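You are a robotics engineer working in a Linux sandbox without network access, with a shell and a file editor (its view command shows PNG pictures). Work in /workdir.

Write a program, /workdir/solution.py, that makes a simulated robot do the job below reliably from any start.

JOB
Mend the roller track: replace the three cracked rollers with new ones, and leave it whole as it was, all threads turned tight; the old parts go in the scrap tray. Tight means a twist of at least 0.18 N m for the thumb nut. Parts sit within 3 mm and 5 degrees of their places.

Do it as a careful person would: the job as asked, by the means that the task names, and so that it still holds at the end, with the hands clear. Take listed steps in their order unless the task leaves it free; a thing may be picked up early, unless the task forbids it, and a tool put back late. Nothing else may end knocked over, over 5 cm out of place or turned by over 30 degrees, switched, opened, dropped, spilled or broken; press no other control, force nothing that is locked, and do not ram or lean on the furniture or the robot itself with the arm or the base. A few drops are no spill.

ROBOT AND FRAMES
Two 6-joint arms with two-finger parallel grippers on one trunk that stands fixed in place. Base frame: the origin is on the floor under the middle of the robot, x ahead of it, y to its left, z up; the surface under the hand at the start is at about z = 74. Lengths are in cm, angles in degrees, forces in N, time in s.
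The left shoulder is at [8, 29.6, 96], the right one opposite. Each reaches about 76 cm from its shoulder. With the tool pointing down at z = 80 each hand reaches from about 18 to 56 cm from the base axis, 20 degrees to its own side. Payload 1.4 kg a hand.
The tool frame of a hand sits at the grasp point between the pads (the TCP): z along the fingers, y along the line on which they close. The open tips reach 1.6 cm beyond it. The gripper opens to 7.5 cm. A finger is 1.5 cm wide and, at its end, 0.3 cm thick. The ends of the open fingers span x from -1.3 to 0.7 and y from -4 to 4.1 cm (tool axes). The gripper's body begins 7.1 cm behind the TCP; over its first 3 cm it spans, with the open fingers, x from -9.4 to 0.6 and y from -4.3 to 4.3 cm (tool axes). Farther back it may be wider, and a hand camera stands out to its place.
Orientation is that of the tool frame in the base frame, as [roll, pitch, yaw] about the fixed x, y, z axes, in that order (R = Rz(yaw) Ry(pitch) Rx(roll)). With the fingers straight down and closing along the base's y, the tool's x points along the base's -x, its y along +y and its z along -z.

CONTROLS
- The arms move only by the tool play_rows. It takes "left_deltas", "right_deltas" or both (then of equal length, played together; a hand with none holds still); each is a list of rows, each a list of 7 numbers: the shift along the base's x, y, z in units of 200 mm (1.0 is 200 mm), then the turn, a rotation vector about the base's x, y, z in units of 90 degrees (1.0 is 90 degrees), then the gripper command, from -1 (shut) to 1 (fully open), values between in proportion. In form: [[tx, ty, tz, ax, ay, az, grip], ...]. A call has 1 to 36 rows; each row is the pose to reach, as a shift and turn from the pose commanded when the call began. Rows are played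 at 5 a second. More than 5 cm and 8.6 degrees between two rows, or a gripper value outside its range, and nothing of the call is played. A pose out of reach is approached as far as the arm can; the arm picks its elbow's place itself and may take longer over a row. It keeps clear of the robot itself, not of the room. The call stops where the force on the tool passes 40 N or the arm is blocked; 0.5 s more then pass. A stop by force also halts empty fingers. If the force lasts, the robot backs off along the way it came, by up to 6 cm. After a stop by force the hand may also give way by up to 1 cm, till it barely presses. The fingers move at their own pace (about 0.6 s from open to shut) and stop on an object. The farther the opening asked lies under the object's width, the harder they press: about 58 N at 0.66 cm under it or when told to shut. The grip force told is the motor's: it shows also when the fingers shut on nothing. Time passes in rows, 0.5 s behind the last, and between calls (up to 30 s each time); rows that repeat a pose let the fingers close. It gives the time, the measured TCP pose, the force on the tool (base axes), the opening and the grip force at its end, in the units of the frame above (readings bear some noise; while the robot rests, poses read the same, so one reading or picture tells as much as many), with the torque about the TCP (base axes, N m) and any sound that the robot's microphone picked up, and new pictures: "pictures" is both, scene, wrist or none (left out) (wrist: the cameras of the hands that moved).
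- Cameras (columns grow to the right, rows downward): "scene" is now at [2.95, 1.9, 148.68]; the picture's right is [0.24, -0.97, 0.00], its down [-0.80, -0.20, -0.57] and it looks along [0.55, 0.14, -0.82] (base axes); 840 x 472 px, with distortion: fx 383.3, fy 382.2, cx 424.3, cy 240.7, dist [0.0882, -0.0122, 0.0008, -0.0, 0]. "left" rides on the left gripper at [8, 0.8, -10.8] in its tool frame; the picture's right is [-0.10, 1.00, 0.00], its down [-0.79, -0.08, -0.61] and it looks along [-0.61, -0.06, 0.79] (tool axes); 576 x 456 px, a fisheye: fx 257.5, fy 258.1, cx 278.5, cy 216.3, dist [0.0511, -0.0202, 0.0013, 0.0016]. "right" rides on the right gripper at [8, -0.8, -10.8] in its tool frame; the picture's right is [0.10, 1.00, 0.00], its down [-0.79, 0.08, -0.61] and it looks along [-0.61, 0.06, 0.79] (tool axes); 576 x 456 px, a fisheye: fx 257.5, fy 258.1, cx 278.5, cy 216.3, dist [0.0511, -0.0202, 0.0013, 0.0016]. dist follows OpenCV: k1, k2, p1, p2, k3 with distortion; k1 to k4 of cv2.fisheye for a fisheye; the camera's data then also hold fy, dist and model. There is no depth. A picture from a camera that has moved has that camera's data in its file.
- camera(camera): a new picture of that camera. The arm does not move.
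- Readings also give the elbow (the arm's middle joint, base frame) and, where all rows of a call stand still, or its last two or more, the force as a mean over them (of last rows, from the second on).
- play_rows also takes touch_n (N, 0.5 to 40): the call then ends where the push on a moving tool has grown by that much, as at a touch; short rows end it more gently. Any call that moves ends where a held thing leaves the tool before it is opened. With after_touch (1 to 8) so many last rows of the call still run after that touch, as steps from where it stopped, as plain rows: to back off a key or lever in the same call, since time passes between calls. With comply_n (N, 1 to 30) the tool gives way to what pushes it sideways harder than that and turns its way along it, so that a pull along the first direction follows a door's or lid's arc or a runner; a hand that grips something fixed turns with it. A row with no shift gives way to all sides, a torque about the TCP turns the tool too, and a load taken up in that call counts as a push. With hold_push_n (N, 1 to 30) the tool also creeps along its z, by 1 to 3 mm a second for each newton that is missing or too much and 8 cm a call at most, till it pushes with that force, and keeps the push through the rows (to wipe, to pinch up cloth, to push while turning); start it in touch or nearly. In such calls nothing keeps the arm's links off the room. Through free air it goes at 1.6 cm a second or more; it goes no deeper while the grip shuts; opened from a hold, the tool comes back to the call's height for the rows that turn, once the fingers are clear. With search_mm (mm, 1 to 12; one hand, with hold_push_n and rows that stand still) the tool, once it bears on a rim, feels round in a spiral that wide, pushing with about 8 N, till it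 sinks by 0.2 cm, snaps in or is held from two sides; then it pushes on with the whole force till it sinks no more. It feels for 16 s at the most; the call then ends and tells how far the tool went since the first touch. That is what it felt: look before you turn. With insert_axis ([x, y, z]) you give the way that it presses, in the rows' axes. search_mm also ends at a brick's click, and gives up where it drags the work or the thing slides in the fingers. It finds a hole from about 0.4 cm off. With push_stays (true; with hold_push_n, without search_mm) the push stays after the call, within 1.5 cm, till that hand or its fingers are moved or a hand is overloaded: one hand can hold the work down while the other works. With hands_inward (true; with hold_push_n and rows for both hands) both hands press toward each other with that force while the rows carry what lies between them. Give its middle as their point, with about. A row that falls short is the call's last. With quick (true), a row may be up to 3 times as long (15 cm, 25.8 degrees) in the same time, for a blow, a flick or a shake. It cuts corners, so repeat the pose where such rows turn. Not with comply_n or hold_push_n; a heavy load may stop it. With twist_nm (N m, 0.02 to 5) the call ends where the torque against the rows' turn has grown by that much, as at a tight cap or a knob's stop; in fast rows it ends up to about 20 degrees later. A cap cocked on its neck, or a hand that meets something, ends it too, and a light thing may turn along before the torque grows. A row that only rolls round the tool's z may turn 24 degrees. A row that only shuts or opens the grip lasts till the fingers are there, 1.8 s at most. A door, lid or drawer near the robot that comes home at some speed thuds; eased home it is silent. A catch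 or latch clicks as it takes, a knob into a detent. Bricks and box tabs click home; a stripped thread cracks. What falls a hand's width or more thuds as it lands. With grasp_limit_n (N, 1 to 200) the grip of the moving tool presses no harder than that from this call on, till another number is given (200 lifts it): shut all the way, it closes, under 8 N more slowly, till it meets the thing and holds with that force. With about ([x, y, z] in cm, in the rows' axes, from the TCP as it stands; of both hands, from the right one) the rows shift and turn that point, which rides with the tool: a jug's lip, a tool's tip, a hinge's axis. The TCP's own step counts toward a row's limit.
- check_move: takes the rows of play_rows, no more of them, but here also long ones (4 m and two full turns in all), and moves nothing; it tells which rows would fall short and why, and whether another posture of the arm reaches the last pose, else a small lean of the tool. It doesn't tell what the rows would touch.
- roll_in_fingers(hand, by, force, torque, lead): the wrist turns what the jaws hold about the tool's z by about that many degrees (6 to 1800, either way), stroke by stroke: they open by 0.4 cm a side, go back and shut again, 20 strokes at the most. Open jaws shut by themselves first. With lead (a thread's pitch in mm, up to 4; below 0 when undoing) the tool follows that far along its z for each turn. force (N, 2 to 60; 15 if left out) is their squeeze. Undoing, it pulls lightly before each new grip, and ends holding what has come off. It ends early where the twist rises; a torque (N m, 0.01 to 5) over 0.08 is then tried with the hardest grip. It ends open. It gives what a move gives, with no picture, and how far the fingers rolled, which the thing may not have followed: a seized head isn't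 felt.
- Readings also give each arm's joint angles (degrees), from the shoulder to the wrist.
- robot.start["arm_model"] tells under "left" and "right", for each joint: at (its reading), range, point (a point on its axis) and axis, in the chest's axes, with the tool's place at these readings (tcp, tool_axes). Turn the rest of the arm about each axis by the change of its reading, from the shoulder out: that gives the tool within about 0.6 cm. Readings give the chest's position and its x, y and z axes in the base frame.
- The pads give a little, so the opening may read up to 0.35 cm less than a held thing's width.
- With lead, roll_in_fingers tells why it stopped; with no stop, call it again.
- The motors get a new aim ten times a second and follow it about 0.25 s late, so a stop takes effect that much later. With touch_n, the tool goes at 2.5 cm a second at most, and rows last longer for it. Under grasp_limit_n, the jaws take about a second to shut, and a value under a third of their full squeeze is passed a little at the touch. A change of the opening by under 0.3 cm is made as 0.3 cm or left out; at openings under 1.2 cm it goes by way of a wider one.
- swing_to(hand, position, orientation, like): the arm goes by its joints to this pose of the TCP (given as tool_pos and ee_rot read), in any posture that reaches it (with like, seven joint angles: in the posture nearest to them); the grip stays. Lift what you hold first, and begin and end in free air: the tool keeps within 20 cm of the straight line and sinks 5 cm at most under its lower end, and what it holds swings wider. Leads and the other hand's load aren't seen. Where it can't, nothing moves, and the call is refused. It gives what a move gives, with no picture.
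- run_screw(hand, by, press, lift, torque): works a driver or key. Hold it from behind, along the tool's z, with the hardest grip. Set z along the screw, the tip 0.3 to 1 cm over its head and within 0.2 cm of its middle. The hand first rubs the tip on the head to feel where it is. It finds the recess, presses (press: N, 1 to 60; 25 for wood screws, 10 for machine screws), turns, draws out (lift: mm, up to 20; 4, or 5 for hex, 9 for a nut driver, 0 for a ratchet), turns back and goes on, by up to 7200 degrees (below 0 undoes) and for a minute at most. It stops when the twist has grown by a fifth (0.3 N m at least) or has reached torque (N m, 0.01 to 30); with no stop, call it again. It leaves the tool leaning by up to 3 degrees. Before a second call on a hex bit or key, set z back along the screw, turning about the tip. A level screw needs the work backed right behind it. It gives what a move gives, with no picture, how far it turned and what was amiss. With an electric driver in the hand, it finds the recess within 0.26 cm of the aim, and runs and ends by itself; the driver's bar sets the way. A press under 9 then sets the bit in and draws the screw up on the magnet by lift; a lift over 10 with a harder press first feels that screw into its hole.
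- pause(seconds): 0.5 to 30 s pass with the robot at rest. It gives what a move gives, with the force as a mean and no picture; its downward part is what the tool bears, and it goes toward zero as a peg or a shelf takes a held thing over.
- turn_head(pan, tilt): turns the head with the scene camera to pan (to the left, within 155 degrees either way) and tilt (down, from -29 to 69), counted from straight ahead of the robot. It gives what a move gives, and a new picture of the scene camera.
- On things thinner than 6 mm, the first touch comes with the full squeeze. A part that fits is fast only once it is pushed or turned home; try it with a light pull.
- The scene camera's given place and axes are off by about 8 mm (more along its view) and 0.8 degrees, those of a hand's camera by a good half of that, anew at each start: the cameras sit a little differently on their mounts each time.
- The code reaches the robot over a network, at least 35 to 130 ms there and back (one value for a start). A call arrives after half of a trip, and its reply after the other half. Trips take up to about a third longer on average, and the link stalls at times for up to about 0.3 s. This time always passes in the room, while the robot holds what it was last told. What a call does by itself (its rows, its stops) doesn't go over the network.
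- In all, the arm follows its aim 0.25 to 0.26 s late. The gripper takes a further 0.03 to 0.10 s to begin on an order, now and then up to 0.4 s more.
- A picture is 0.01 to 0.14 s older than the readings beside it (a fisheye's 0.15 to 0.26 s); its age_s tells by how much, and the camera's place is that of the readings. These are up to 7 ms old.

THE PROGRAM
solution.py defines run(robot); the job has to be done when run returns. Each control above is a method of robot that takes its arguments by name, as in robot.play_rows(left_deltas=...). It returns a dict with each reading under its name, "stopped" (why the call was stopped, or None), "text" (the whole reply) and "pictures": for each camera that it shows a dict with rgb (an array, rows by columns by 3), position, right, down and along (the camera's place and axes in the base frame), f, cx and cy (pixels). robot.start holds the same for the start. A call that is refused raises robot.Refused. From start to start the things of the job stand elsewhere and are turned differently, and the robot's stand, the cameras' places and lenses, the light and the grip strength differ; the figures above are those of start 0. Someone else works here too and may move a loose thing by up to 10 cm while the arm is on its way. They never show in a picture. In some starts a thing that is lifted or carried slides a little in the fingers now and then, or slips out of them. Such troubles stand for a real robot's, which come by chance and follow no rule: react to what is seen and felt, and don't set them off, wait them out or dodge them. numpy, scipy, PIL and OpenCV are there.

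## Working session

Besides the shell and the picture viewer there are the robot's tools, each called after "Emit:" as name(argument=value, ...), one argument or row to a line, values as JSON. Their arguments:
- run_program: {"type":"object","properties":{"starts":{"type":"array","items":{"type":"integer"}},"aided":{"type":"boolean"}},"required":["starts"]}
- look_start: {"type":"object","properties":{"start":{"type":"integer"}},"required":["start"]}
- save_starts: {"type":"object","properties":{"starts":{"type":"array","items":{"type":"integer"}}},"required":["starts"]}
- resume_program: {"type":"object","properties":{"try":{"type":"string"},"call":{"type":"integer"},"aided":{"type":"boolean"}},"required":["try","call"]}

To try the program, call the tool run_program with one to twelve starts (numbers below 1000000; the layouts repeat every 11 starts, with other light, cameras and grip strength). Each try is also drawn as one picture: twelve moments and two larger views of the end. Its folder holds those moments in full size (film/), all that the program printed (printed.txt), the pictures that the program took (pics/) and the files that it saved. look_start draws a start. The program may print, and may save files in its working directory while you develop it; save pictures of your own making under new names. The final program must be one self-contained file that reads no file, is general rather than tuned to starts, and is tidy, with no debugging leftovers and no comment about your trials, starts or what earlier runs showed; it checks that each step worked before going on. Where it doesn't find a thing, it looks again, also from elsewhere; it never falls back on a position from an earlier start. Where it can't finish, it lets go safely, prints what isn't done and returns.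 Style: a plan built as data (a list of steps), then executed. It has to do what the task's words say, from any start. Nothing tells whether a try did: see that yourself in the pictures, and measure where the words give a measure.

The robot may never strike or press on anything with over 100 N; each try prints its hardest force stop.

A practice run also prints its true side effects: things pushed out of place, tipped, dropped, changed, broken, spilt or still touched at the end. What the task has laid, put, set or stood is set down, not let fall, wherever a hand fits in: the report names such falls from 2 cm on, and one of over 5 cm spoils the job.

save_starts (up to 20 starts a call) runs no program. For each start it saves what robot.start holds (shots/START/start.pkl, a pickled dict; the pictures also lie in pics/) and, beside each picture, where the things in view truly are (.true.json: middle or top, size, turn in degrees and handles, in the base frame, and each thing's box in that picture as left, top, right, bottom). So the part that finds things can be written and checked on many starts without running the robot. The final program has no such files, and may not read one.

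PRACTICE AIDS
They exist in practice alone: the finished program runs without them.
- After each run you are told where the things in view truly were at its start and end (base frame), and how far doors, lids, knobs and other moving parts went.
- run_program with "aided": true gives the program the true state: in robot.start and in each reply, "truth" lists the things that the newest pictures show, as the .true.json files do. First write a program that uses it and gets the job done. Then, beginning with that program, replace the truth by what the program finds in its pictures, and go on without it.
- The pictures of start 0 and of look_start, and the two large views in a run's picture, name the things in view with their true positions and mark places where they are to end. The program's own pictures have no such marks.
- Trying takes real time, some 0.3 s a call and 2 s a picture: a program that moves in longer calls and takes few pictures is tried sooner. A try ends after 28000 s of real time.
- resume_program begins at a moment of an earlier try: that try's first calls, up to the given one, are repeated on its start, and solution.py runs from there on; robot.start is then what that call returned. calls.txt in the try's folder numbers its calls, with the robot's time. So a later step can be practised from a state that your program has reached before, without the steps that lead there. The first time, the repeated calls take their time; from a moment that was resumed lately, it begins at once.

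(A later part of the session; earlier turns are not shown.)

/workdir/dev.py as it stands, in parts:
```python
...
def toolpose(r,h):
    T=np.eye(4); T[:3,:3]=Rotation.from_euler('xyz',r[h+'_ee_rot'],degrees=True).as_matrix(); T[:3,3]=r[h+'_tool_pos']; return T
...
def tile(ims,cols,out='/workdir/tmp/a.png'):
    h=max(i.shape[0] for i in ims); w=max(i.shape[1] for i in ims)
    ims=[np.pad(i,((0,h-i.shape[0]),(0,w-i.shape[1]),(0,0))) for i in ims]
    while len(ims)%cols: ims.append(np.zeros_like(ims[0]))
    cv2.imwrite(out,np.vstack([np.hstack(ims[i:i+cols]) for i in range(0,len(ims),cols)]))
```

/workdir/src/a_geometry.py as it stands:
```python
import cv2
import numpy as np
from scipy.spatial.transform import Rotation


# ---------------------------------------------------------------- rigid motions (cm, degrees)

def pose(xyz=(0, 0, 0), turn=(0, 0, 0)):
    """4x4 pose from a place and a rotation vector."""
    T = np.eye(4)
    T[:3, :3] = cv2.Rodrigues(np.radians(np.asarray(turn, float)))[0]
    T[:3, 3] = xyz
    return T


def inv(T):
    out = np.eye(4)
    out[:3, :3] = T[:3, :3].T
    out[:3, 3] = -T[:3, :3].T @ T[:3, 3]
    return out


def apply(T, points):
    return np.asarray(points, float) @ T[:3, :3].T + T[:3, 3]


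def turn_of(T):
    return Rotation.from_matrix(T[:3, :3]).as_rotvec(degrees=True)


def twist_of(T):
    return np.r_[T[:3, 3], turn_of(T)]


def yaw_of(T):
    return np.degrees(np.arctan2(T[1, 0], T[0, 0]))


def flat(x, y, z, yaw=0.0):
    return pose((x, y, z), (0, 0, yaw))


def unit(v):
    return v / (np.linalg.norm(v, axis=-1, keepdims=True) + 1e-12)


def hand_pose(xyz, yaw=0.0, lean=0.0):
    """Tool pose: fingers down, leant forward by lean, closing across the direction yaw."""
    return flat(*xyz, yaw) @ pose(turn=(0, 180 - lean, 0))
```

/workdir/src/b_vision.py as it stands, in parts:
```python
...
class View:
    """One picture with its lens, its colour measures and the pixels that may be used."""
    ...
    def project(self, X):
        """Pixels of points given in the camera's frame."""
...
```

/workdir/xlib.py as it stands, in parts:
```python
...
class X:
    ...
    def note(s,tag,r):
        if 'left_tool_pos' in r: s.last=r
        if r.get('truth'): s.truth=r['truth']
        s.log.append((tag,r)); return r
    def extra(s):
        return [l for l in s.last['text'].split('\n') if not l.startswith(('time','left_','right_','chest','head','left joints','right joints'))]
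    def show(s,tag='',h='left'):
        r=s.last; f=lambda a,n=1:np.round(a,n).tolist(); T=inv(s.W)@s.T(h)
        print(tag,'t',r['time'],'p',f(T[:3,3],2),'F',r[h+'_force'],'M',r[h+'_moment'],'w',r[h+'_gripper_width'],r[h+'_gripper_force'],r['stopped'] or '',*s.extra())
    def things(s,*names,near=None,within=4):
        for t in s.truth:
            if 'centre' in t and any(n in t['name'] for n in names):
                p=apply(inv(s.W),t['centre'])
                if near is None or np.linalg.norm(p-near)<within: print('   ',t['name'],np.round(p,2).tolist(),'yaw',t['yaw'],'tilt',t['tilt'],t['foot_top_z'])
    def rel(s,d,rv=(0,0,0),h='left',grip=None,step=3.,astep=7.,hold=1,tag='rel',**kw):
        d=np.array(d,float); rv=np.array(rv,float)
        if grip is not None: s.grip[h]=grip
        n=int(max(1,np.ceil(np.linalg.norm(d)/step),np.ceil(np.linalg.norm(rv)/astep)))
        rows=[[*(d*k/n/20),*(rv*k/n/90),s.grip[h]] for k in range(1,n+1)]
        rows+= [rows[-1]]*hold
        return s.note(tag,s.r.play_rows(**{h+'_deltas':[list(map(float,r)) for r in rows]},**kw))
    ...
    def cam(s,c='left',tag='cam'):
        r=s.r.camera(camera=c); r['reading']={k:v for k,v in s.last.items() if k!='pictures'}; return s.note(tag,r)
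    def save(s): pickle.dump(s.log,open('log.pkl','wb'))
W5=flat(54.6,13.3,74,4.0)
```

```bash
cd /workdir; tail -2 runs/006_start5/calls.txt; python3 - <<'EOF'
from dev import *
from scipy.optimize import least_squares
L=pickle.load(open('runs/002_start0/log.pkl','rb')); v=View([r for t,r in L if t=='cam'][0]['pictures']['scene'])
for uv in [(205,310),(400,354),(582,397),(585,171),(202,107),(353,186),(510,212)]:
    f=lambda a: v.project(apply(inv(v.read),np.array([a[0],a[1],74.])))-uv
    print(uv,least_squares(f,[50,0.]).x)
EOF
cat >> xlib.py <<'EOF'
class Y(X):
    def __init__(s,robot):
        X.__init__(s,robot); s.cmd={h:s.T(h) for h in ('left','right')}
        for h in s.grip:
            if robot.start[h+'_gripper_force']>5: s.grip[h]=-1
    def to(s,T,h='left',fix=0,tol=.07,**kw):
        c=s.cmd[h]; r=s.rel(T[:3,3]-c[:3,3],turn_of(T@inv(c)),h,**kw); s.cmd[h]=T.copy()
        if r['stopped'] or s.extra(): s.show('!!',h); s.cmd[h]=s.T(h)
        for _ in range(fix):
            m=s.T(h); d=T[:3,3]-m[:3,3]; a=turn_of(T@inv(m))
            if np.linalg.norm(d)<tol and np.linalg.norm(a)<.5: break
            s.by(d*.8,a*.8,h)
        return r
    def by(s,d,a=(0,0,0),h='left',**kw):
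        T=pose(turn=a)@s.cmd[h]; T[:3,3]=s.cmd[h][:3,3]+d; return s.to(T,h,**kw)
    def jaw(s,w,h='left',**kw): return s.rel((0,0,0),h=h,grip=max(-1,min(1,w/3.75-1)),hold=1,**kw)
EOF
cat > exp6.py <<'EOF'
def run(robot):
    x=Y(robot); W=x.W=W5
    x.to(W@hand_pose((-17,22,12),0)); x.to(W@hand_pose((-17,22,3),0),fix=2); x.cam(); x.things('nut')
    x.to(W@hand_pose((-17,22,1.6),0),step=.5); x.show('down'); x.jaw(5); x.cam(); x.things('nut'); x.by((0,0,6)); x.cam()
    x.to(W@hand_pose((-8.7,0,13),0),fix=1); x.cam()
    x.to(W@hand_pose((-8.7,0,11),-90),fix=2); x.jaw(3.6); x.cam()
    x.to(W@hand_pose((-8.75,-.1,6.5),-90),fix=3,step=1.5); x.show('bar'); x.cam(); x.jaw(0,grasp_limit_n=50); x.show('shut'); x.cam()
    for k in range(4): x.by((0,0,1)); x.show('lift'); x.cam(); x.things('bar',near=(-8.7,0,7))
    x.to(W@hand_pose((-16,0,11),-90)); x.cam(); x.to(W@hand_pose((-16,0,3),-90),fix=2); x.cam(); x.things('bar')
    x.to(W@hand_pose((-16,0,1.4),-90),step=.5); x.show('down'); x.jaw(5); x.by((0,0,9)); x.cam(); x.things('bar')
    x.jaw(7.5)
    for p,yaw,lean in [((-8.7,0,13),-90,0),((-8.7,0,11),0,0),((-8.7,10,10),0,0),((-8.7,10,10),0,25),((-7,13,10),-60,10),((-3,13,12),0,30),((3,10,12),0,35)]:
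        x.to(W@hand_pose(p,yaw,lean),fix=1); x.cam()
    x.save()
EOF
cat src/a_geometry.py src/b_vision.py xlib.py exp6.py > solution.py
```

```text
138 226.1 s play_rows
139 226.2 s camera
(205, 310) [25.45 54.08]
(400, 354) [25.95 12.62]
(582, 397) [ 26.85 -21.48]
(585, 171) [ 85.87 -21.35]
(202, 107) [84.56 91.3 ]
(353, 186) [65.76 37.07]
(510, 212) [67.05 -3.93]
```

Emit:
resume_program(
  try="006_start5",
  call=138,
  aided=true,
)

```text
start 5: the program ran to its end; ended at 291 s after 64 calls; force stops 0; side effects: none; picture: runs/008_start5/film.png
truly, at the start (base frame, cm): track frame middle [54.6, 13.3, 77.6], turned -86.0 degrees; blue roller middle [53.8, 48.0, 76.4], turned -100.0 degrees; blue roller middle [54.0, 21.1, 78.0], turned -86.0 degrees; blue roller middle [52.9, 42.9, 76.4], turned -100.0 degrees; blue roller middle [54.8, 10.7, 78.0], turned -86.0 degrees; blue roller middle [55.2, 5.5, 78.0], turned -86.0 degrees; blue roller middle [52.1, 37.8, 76.4], turned -100.0 degrees; guide bar middle [45.9, 12.7, 79.4], turned -86.0 degrees; guide bar middle [63.3, 13.9, 79.4], turned -86.0 degrees; thumb nut middle [45.9, 12.7, 80.9], turned -86.0 degrees; thumb nut middle [63.3, 13.9, 80.9], turned -86.0 degrees; cracked roller middle [53.6, 26.3, 78.0], turned -86.0 degrees; cracked roller middle [54.4, 15.9, 78.0], turned -86.0 degrees; cracked roller middle [55.5, 0.4, 78.0], turned -86.0 degrees; scrap top [52.8, -13.3, 74.4], turned -90.0 degrees; scrap tray middle [52.8, -13.3, 76.0], turned -90.0 degrees
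truly, at the end (base frame, cm): track frame middle [47.7, 12.6, 77.6], turned -85.0 degrees; blue roller middle [53.8, 48.0, 76.4], turned -100.0 degrees; blue roller middle [47.0, 20.4, 78.0], turned -85.0 degrees; blue roller middle [52.9, 42.9, 76.4], turned -100.0 degrees; blue roller middle [48.1, 10.0, 78.0], turned -85.0 degrees; blue roller middle [48.4, 4.9, 78.0], turned -85.0 degrees; blue roller middle [52.1, 37.8, 76.4], turned -100.0 degrees; guide bar middle [39.0, 11.9, 79.4], turned -85.0 degrees; guide bar middle [56.4, 13.3, 79.4], turned -85.0 degrees; thumb nut middle [36.6, 34.0, 74.7], turned 98.0 degrees; thumb nut middle [56.4, 13.3, 80.9], turned -85.0 degrees; cracked roller middle [46.6, 25.6, 78.0], turned -85.0 degrees; cracked roller middle [47.4, 15.2, 78.0], turned -85.0 degrees; cracked roller middle [48.8, -0.3, 78.0], turned -85.0 degrees; scrap top [52.8, -13.3, 74.4], turned -90.0 degrees; leaflet middle [77.2, 14.3, 87.3], turned -89.0 degrees
    thumb nut [-16.6, 22.01, 1.9] yaw 98.0 tilt 1 [75.1, 76.7]
    thumb nut [8.62, -0.0, 6.9] yaw -85.0 tilt 0 [80.2, 81.7]
down t 232.7 p [-16.99, 22.05, 2.13] F [-0.7, -1.1, 0.3] M [0.01, -0.01, -0.04] w 2.86 31.3 
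    thumb nut [-16.51, 21.91, 0.7] yaw 98.0 tilt 0 [74.0, 75.5]
    thumb nut [8.62, -0.0, 6.9] yaw -85.0 tilt 0 [80.2, 81.7]
bar t 250.6 p [-8.9, -0.08, 6.13] F [0.9, -1.3, -0.2] M [-0.01, 0.01, 0.0] w 3.61 0.1 
shut t 252.0 p [-8.8, -0.09, 6.08] F [0.2, -0.3, 0.6] M [0.0, -0.07, -0.08] w 1.99 52.8 
lift t 253.1 p [-8.85, -0.0, 6.11] F [0.8, 1.0, -4.7] M [0.09, 0.09, -0.07] w 1.99 53.1 
    guide bar [-8.83, -0.08, 5.4] yaw -85.0 tilt 0 [78.6, 80.2]
lift t 254.3 p [-8.86, 0.01, 6.15] F [-0.3, 0.6, -8.8] M [0.07, -0.01, -0.08] w 1.99 53.3 
    guide bar [-8.83, -0.08, 5.4] yaw -85.0 tilt 0 [78.6, 80.2]
lift t 255.5 p [-8.85, 0.01, 6.3] F [1.5, 0.5, -12.9] M [0.23, -0.05, -0.07] w 1.99 53.2 
    guide bar [-8.83, -0.08, 5.5] yaw -86.0 tilt 0 [78.7, 80.3]
lift t 256.7 p [-8.73, -0.03, 6.81] F [1.6, 1.3, -14.4] M [0.1, 0.02, -0.07] w 1.99 53.2 
    guide bar [-8.73, -0.09, 6.0] yaw -85.0 tilt 0 [79.2, 80.8]
    guide bar [-15.66, -0.31, 5.4] yaw -85.0 tilt 2 [78.6, 80.3]
    guide bar [1.8, -0.13, 5.4] yaw -85.0 tilt 0 [78.6, 80.2]
down t 264.1 p [-15.57, -0.17, 5.88] F [-2.8, -1.2, 18.9] M [0.0, 0.14, -0.09] w 1.99 53.4 
    guide bar [-15.66, -0.31, 5.4] yaw -85.0 tilt 0 [78.6, 80.2]
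    guide bar [1.8, -0.13, 5.4] yaw -85.0 tilt 0 [78.6, 80.2]
```

```bash
cd /workdir; python3 - <<'EOF'
from dev import *
W=flat(54.6,13.3,74,4.0)
L=pickle.load(open('runs/008_start5/log.pkl','rb'))
for t,r in L[:32]:
    if t=='rel': print(r['time'],(inv(W)@toolpose(r,'left'))[:3,3],r['left_ee_rot'],r['left_force'],r['left_gripper_width'])
fs=sorted(glob.glob('runs/008_start5/pics/*left.png')); print(fs)
tile([cv2.imread(fs[i]) for i in (1,3,5,6,7,11)],3)
EOF
```

```text
228.9 [-16.76  22.04  12.4 ] [-179.8, -0.6, -175.7] [-2.2, -0.1, -0.5] 2.86
230.3 [-16.57  22.08   3.59] [-179.7, 0.0, -175.5] [-0.2, 0.0, 0.0] 2.86
231.3 [-16.99  22.04   3.02] [-179.7, 0.1, -175.7] [0.4, -0.5, 0.6] 2.86
232.7 [-16.99  22.05   2.13] [-179.7, -0.5, -175.6] [-0.7, -1.1, 0.3] 2.86
233.9 [-16.77  22.09   2.09] [-179.5, 0.0, -175.6] [0.4, -1.1, 0.3] 5.04
235.2 [-16.85  22.08   7.65] [-179.5, -0.5, -175.6] [-0.1, 0.2, -1.1] 5.04
238.0 [-8.58  0.08 13.59] [-179.0, -0.1, -175.6] [-1.9, 1.1, -0.1] 5.04
239.0 [-8.53  0.13 13.18] [-179.8, -0.1, -175.7] [-1.0, 0.2, -0.6] 5.04
242.5 [-8.55  0.13 11.12] [-179.3, -0.2, 94.7] [0.6, -0.6, 0.1] 5.04
243.5 [-8.67  0.08 11.03] [-179.5, -0.2, 94.4] [1.4, -0.7, 0.0] 5.04
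244.6 [-8.74  0.03 11.04] [180.0, 0.1, 93.8] [1.6, -0.1, -0.1] 5.04
246.0 [-8.72  0.04 11.05] [179.9, 0.1, 93.7] [0.2, -0.1, -0.3] 3.61
247.6 [-8.49 -0.05  7.19] [-179.8, 0.1, 94.3] [-0.6, 0.1, -0.6] 3.61
248.6 [-8.7  -0.04  6.55] [-179.6, -0.1, 94.2] [0.1, 0.8, -0.3] 3.61
249.6 [-8.68 -0.08  6.41] [-179.7, 0.0, 94.2] [0.8, -1.3, -0.3] 3.61
250.6 [-8.9  -0.08  6.13] [-179.8, -0.1, 94.2] [0.9, -1.3, -0.2] 3.61
252.0 [-8.8  -0.09  6.08] [179.9, -0.3, 93.7] [0.2, -0.3, 0.6] 1.99
253.1 [-8.85 -0.    6.11] [-179.9, -0.4, 93.7] [0.8, 1.0, -4.7] 1.99
254.3 [-8.86  0.01  6.15] [-179.9, -0.4, 93.6] [-0.3, 0.6, -8.8] 1.99
255.5 [-8.85  0.01  6.3 ] [-179.8, -0.4, 93.6] [1.5, 0.5, -12.9] 1.99
256.7 [-8.73 -0.03  6.81] [-179.6, -0.4, 93.5] [1.6, 1.3, -14.4] 1.99
['runs/008_start5/pics/172_left.png', 'runs/008_start5/pics/175_left.png', 'runs/008_start5/pics/177_left.png', 'runs/008_start5/pics/180_left.png', 'runs/008_start5/pics/186_left.png', 'runs/008_start5/pics/191_left.png', 'runs/008_start5/pics/193_left.png', 'runs/008_start5/pics/195_left.png', 'runs/008_start5/pics/197_left.png', 'runs/008_start5/pics/200_left.png', 'runs/008_start5/pics/202_left.png', 'runs/008_start5/pics/204_left.png', 'runs/008_start5/pics/208_left.png', 'runs/008_start5/pics/212_left.png', 'runs/008_start5/pics/217_left.png', 'runs/008_start5/pics/220_left.png', 'runs/008_start5/pics/223_left.png', 'runs/008_start5/pics/226_left.png', 'runs/008_start5/pics/230_left.png', 'runs/008_start5/pics/233_left.png', 'runs/008_start5/pics/236_left.png']
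```

View /workdir/tmp/a.png

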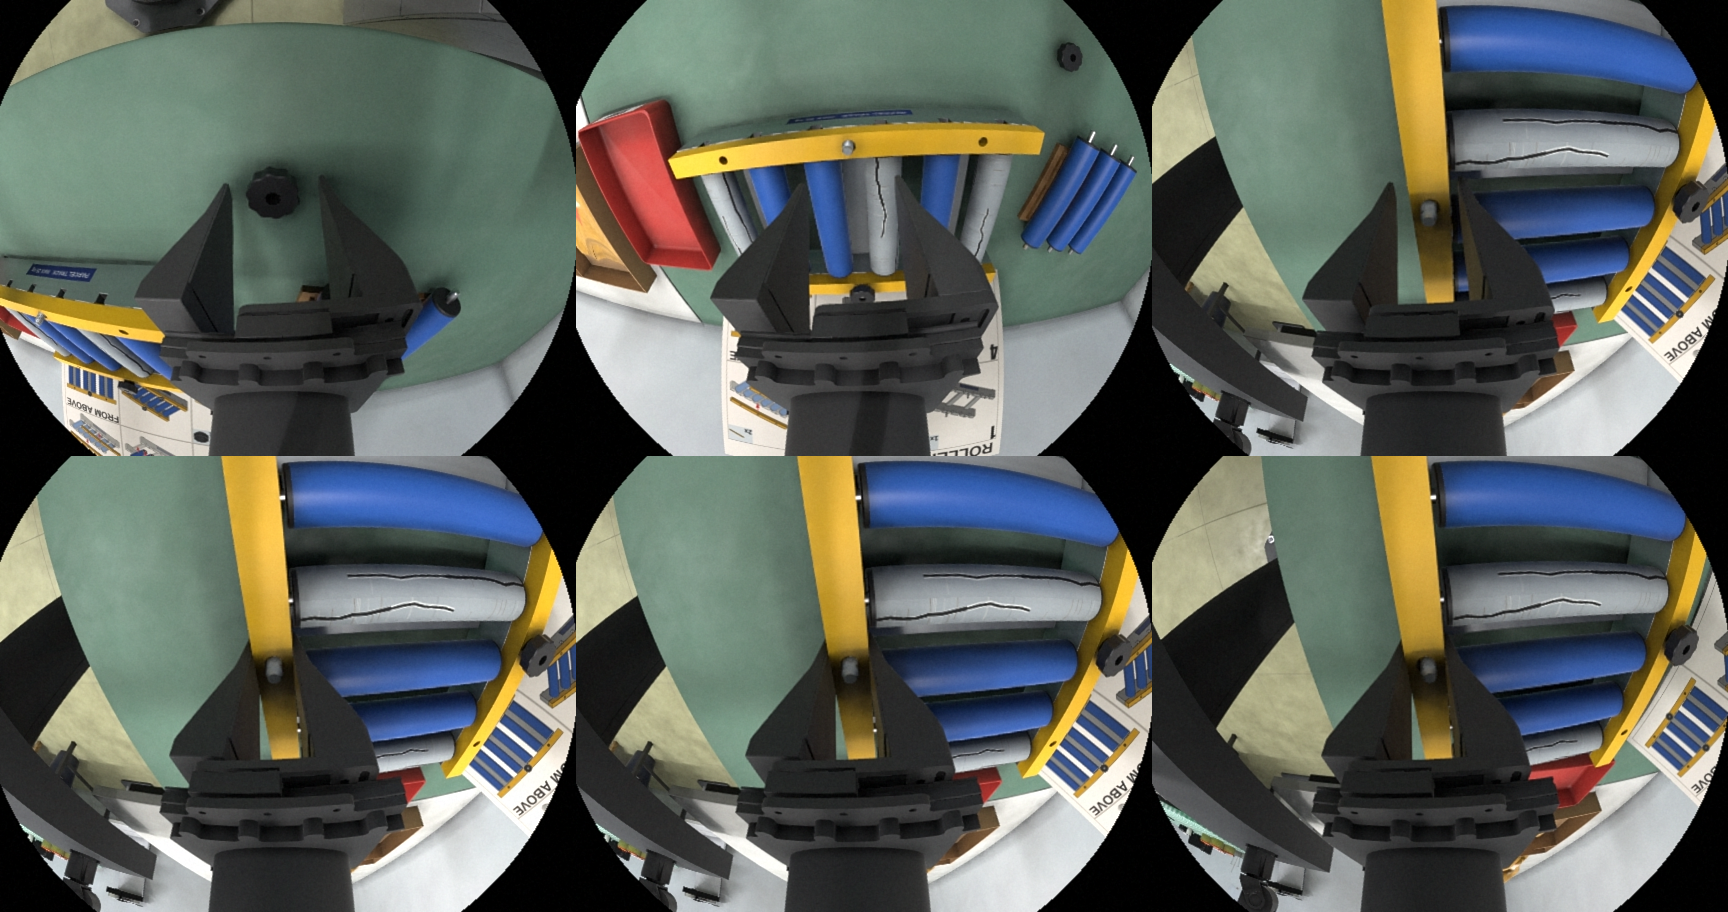

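```bash
cd /workdir; cat > exp7.py <<'EOF'
J=[0,1,3,4,5,6]
class Kin:
    def __init__(s,start,h):
        m=start['arm_model'][h]; s.c=np.array(start['chest position']); 
        s.at=np.array(m['at'])[J]; s.pt=np.array(m['point'])[J]+s.c; s.ax=unit(np.array(m['axis'])[J]); s.tcp=np.array(m['tcp'])+s.c
    def jac(s,q):
        T=np.eye(4); P=[];A=[]
        for i in range(6):
            P.append(apply(T,s.pt[i])); A.append(T[:3,:3]@s.ax[i]); T=T@pose(s.pt[i])@pose(turn=s.ax[i]*(q[i]-s.at[i]))@pose(-s.pt[i])
        P=np.array(P);A=np.array(A); return np.vstack([np.cross(A,apply(T,s.tcp)-P).T*np.pi/180,A.T])
def run(robot):
    x=Y(robot); x.W=np.eye(4); rng=np.random.default_rng(1); out=[]; k=Kin(robot.start,'left')
    x.to(hand_pose([28,-38,97]),'right')
    db=np.array([.2,.5,.45,.25,.22,.24])
    seqs={'none':[], 'a':[2,-1.8,1.5,-1.2,.9,-.6,.3],'b':[1.6,1.6,-1.3,-1.3,1,1,-.7,-.7,.4,.4],'c':[4,-3.6,3.1,-2.6,2.1,-1.6,1.2,-.8,.4],'d':[1,-1,1,-1,.8,-.8,.6,-.6,.3,-.3],'e':[2,-2,2,-2,1.7,-1.5,1.3,-1.1,.9,-.7,.5,-.3]}
    for c in (hand_pose((45,13,86),5,0),hand_pose((53,5,88),5,35)):
        x.to(c); Jm=k.jac(np.array(x.last['left_joint angles'])[J]); d=Jm@(db*[1,1,-1,1,-1,1]); print(d)
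        for off in ((0,0,2),(0,0,-2),(2,1,0),(-2,-1,0)):
            for name,seq in seqs.items():
                x.to(pose(off)@c,hold=0); o=np.array(off,float)
                rows=[[*(-o/2/20),0,0,0,1],[*(-o/20),0,0,0,1]]+[[*((-o+a*d[:3])/20),*(a*d[3:]/90),1] for a in seq+[0,0]]
                x.note('d',robot.play_rows(left_deltas=rows)); x.cmd['left']=c
                out.append((name,np.r_[x.T()[:3,3]-c[:3,3],turn_of(x.T()@inv(c))]))
        np.set_printoptions(precision=2,suppress=True,linewidth=150)
        for name in seqs:
            a=np.array([e for n,e in out if n==name]); print(name,a.mean(0),a.std(0))
        out=[]
EOF
cat src/a_geometry.py src/b_vision.py xlib.py exp7.py > solution.py
```

```text
(no output)
```

Emit:
run_program(
  starts=[5,21],
  aided=true,
)

```text
start 5: the program ran to its end; ended at 193 s after 99 calls; force stops 0; side effects: none; picture: runs/009_start5/film.png
truly, at the start (base frame, cm): track frame middle [54.6, 13.3, 77.6], turned -86.0 degrees; blue roller middle [53.8, 48.0, 76.4], turned -100.0 degrees; blue roller middle [54.0, 21.1, 78.0], turned -86.0 degrees; blue roller middle [52.9, 42.9, 76.4], turned -100.0 degrees; blue roller middle [54.8, 10.7, 78.0], turned -86.0 degrees; blue roller middle [55.2, 5.5, 78.0], turned -86.0 degrees; blue roller middle [52.1, 37.8, 76.4], turned -100.0 degrees; guide bar middle [45.9, 12.7, 79.4], turned -86.0 degrees; guide bar middle [63.3, 13.9, 79.4], turned -86.0 degrees; thumb nut middle [45.9, 12.7, 80.9], turned -86.0 degrees; thumb nut middle [63.3, 13.9, 80.9], turned -86.0 degrees; cracked roller middle [53.6, 26.3, 78.0], turned -86.0 degrees; cracked roller middle [54.4, 15.9, 78.0], turned -86.0 degrees; cracked roller middle [55.5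, 0.4, 78.0], turned -86.0 degrees; scrap top [52.8, -13.3, 74.4], turned -90.0 degrees; scrap tray middle [52.8, -13.3, 76.0], turned -90.0 degrees
truly, at the end (base frame, cm): track frame middle [54.6, 13.3, 77.6], turned -86.0 degrees; blue roller middle [53.8, 48.0, 76.4], turned -100.0 degrees; blue roller middle [54.0, 21.1, 78.0], turned -86.0 degrees; blue roller middle [52.9, 42.9, 76.4], turned -100.0 degrees; blue roller middle [54.8, 10.7, 78.0], turned -86.0 degrees; blue roller middle [55.2, 5.5, 78.0], turned -86.0 degrees; blue roller middle [52.1, 37.8, 76.4], turned -100.0 degrees; guide bar middle [45.9, 12.7, 79.4], turned -86.0 degrees; guide bar middle [63.3, 13.9, 79.4], turned -86.0 degrees; thumb nut middle [45.9, 12.7, 80.9], turned -86.0 degrees; thumb nut middle [63.3, 13.9, 80.9], turned -86.0 degrees; cracked roller middle [53.6, 26.3, 78.0], turned -86.0 degrees; cracked roller middle [54.4, 15.9, 78.0], turned -86.0 degrees; cracked roller middle [55.5, 0.4, 78.0], turned -86.0 degrees; scrap top [52.8, -13.3, 74.4], turned -90.0 degrees; scrap tray middle [52.8, -13.3, 76.0], turned -90.0 degrees
[-0.05463323 -0.22384021 -0.16307703 -0.09994768  0.35978852  0.03888481]
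none [-0.06  0.04 -0.08  0.04  0.15 -0.03] [0.05 0.07 0.36 0.29 0.37 0.11]
a [-0.03  0.03 -0.02 -0.    0.02  0.05] [0.05 0.05 0.08 0.1  0.05 0.05]
b [ 0.01  0.06 -0.11  0.04  0.1   0.05] [0.04 0.06 0.12 0.07 0.19 0.17]
c [-0.1   0.08 -0.06  0.12  0.09  0.1 ] [0.03 0.05 0.09 0.08 0.11 0.  ]
d [-0.07  0.06 -0.09  0.11  0.19  0.07] [0.05 0.01 0.19 0.13 0.25 0.04]
e [-0.07  0.02 -0.04  0.09  0.11  0.1 ] [0.04 0.05 0.08 0.06 0.13 0.07]
[-0.07 -0.26 -0.23 -0.14  0.34 -0.11]
none [-0.    0.08 -0.09  0.07  0.23 -0.09] [0.11 0.08 0.44 0.38 0.54 0.21]
a [-0.06 -0.02 -0.04 -0.03  0.1  -0.04] [0.03 0.05 0.11 0.12 0.08 0.13]
b [-0.03  0.03 -0.08  0.05  0.13 -0.11] [0.03 0.04 0.03 0.07 0.08 0.1 ]
c [-0.04  0.07  0.02  0.05  0.08  0.07] [0.02 0.03 0.06 0.09 0.09 0.08]
d [-0.02  0.03  0.03 -0.01 -0.08  0.01] [0.03 0.04 0.05 0.17 0.1  0.11]
e [-0.03  0.09 -0.04  0.15  0.14  0.04] [0.   0.04 0.03 0.1  0.08 0.08]

start 21: the program ran to its end; ended at 197 s after 99 calls; force stops 0; side effects: none; picture: runs/009_start21/film.png
truly, at the start (base frame, cm): track frame middle [53.9, 13.4, 77.6], turned -81.0 degrees; blue roller middle [46.5, 48.8, 76.4], turned -95.0 degrees; blue roller middle [52.7, 21.1, 78.0], turned -81.0 degrees; blue roller middle [46.0, 43.6, 76.4], turned -95.0 degrees; blue roller middle [54.3, 10.9, 78.0], turned -81.0 degrees; blue roller middle [55.1, 5.7, 78.0], turned -81.0 degrees; blue roller middle [45.6, 38.5, 76.4], turned -95.0 degrees; guide bar middle [45.3, 12.1, 79.4], turned -81.0 degrees; guide bar middle [62.5, 14.8, 79.4], turned -81.0 degrees; thumb nut middle [45.3, 12.1, 80.9], turned -81.0 degrees; thumb nut middle [62.5, 14.8, 80.9], turned -81.0 degrees; cracked roller middle [51.9, 26.3, 78.0], turned -81.0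 degrees; cracked roller middle [53.5, 16.0, 78.0], turned -81.0 degrees; cracked roller middle [55.9, 0.6, 78.0], turned -81.0 degrees; scrap top [52.8, -13.3, 74.4], turned -90.0 degrees; scrap tray middle [52.8, -13.3, 76.0], turned -90.0 degrees
truly, at the end (base frame, cm): track frame middle [53.9, 13.4, 77.6], turned -81.0 degrees; blue roller middle [46.5, 48.8, 76.4], turned -95.0 degrees; blue roller middle [52.7, 21.1, 78.0], turned -81.0 degrees; blue roller middle [46.0, 43.6, 76.4], turned -95.0 degrees; blue roller middle [54.3, 10.9, 78.0], turned -81.0 degrees; blue roller middle [55.1, 5.7, 78.0], turned -81.0 degrees; blue roller middle [45.6, 38.5, 76.4], turned -95.0 degrees; guide bar middle [45.3, 12.1, 79.4], turned -81.0 degrees; guide bar middle [62.5, 14.8, 79.4], turned -81.0 degrees; thumb nut middle [45.3, 12.1, 80.9], turned -81.0 degrees; thumb nut middle [62.5, 14.8, 80.9], turned -81.0 degrees; cracked roller middle [51.9, 26.3, 78.0], turned -81.0 degrees; cracked roller middle [53.5, 16.0, 78.0], turned -81.0 degrees; cracked roller middle [55.9, 0.6, 78.0], turned -81.0 degrees; scrap top [52.8, -13.3, 74.4], turned -90.0 degrees; scrap tray middle [52.8, -13.3, 76.0], turned -90.0 degrees
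[-0.05431303 -0.22356052 -0.16249118 -0.0988283   0.35935022  0.03998817]
none [ 0.01  0.06 -0.02 -0.05 -0.   -0.08] [0.06 0.06 0.32 0.28 0.34 0.08]
a [-0.03  0.02 -0.08  0.04  0.08 -0.05] [0.03 0.02 0.05 0.04 0.11 0.05]
b [-0.05  0.04 -0.07  0.1   0.03 -0.05] [0.03 0.01 0.08 0.09 0.09 0.05]
c [-0.04  0.04 -0.08  0.19  0.09  0.02] [0.01 0.02 0.04 0.07 0.04 0.08]
d [-0.04  0.05 -0.08  0.16  0.21 -0.  ] [0.04 0.04 0.1  0.07 0.13 0.07]
e [-0.03  0.05 -0.11  0.09  0.13 -0.  ] [0.05 0.04 0.1  0.07 0.08 0.07]
[-0.07 -0.26 -0.23 -0.14  0.34 -0.11]
none [-0.04  0.08 -0.12  0.    0.23 -0.06] [0.11 0.07 0.53 0.3  0.62 0.07]
a [-0.05  0.   -0.06  0.05  0.1  -0.03] [0.02 0.04 0.06 0.1  0.08 0.1 ]
b [-0.01 -0.01 -0.04 -0.04 -0.03 -0.08] [0.03 0.04 0.05 0.09 0.05 0.05]
c [-0.01  0.05 -0.14  0.17  0.21 -0.17] [0.04 0.05 0.12 0.13 0.11 0.05]
d [-0.01  0.01 -0.09  0.11  0.14 -0.06] [0.04 0.01 0.12 0.03 0.13 0.08]
e [-0.04  0.03 -0.06  0.01  0.13 -0.04] [0.02 0.02 0.11 0.06 0.11 0.06]
```

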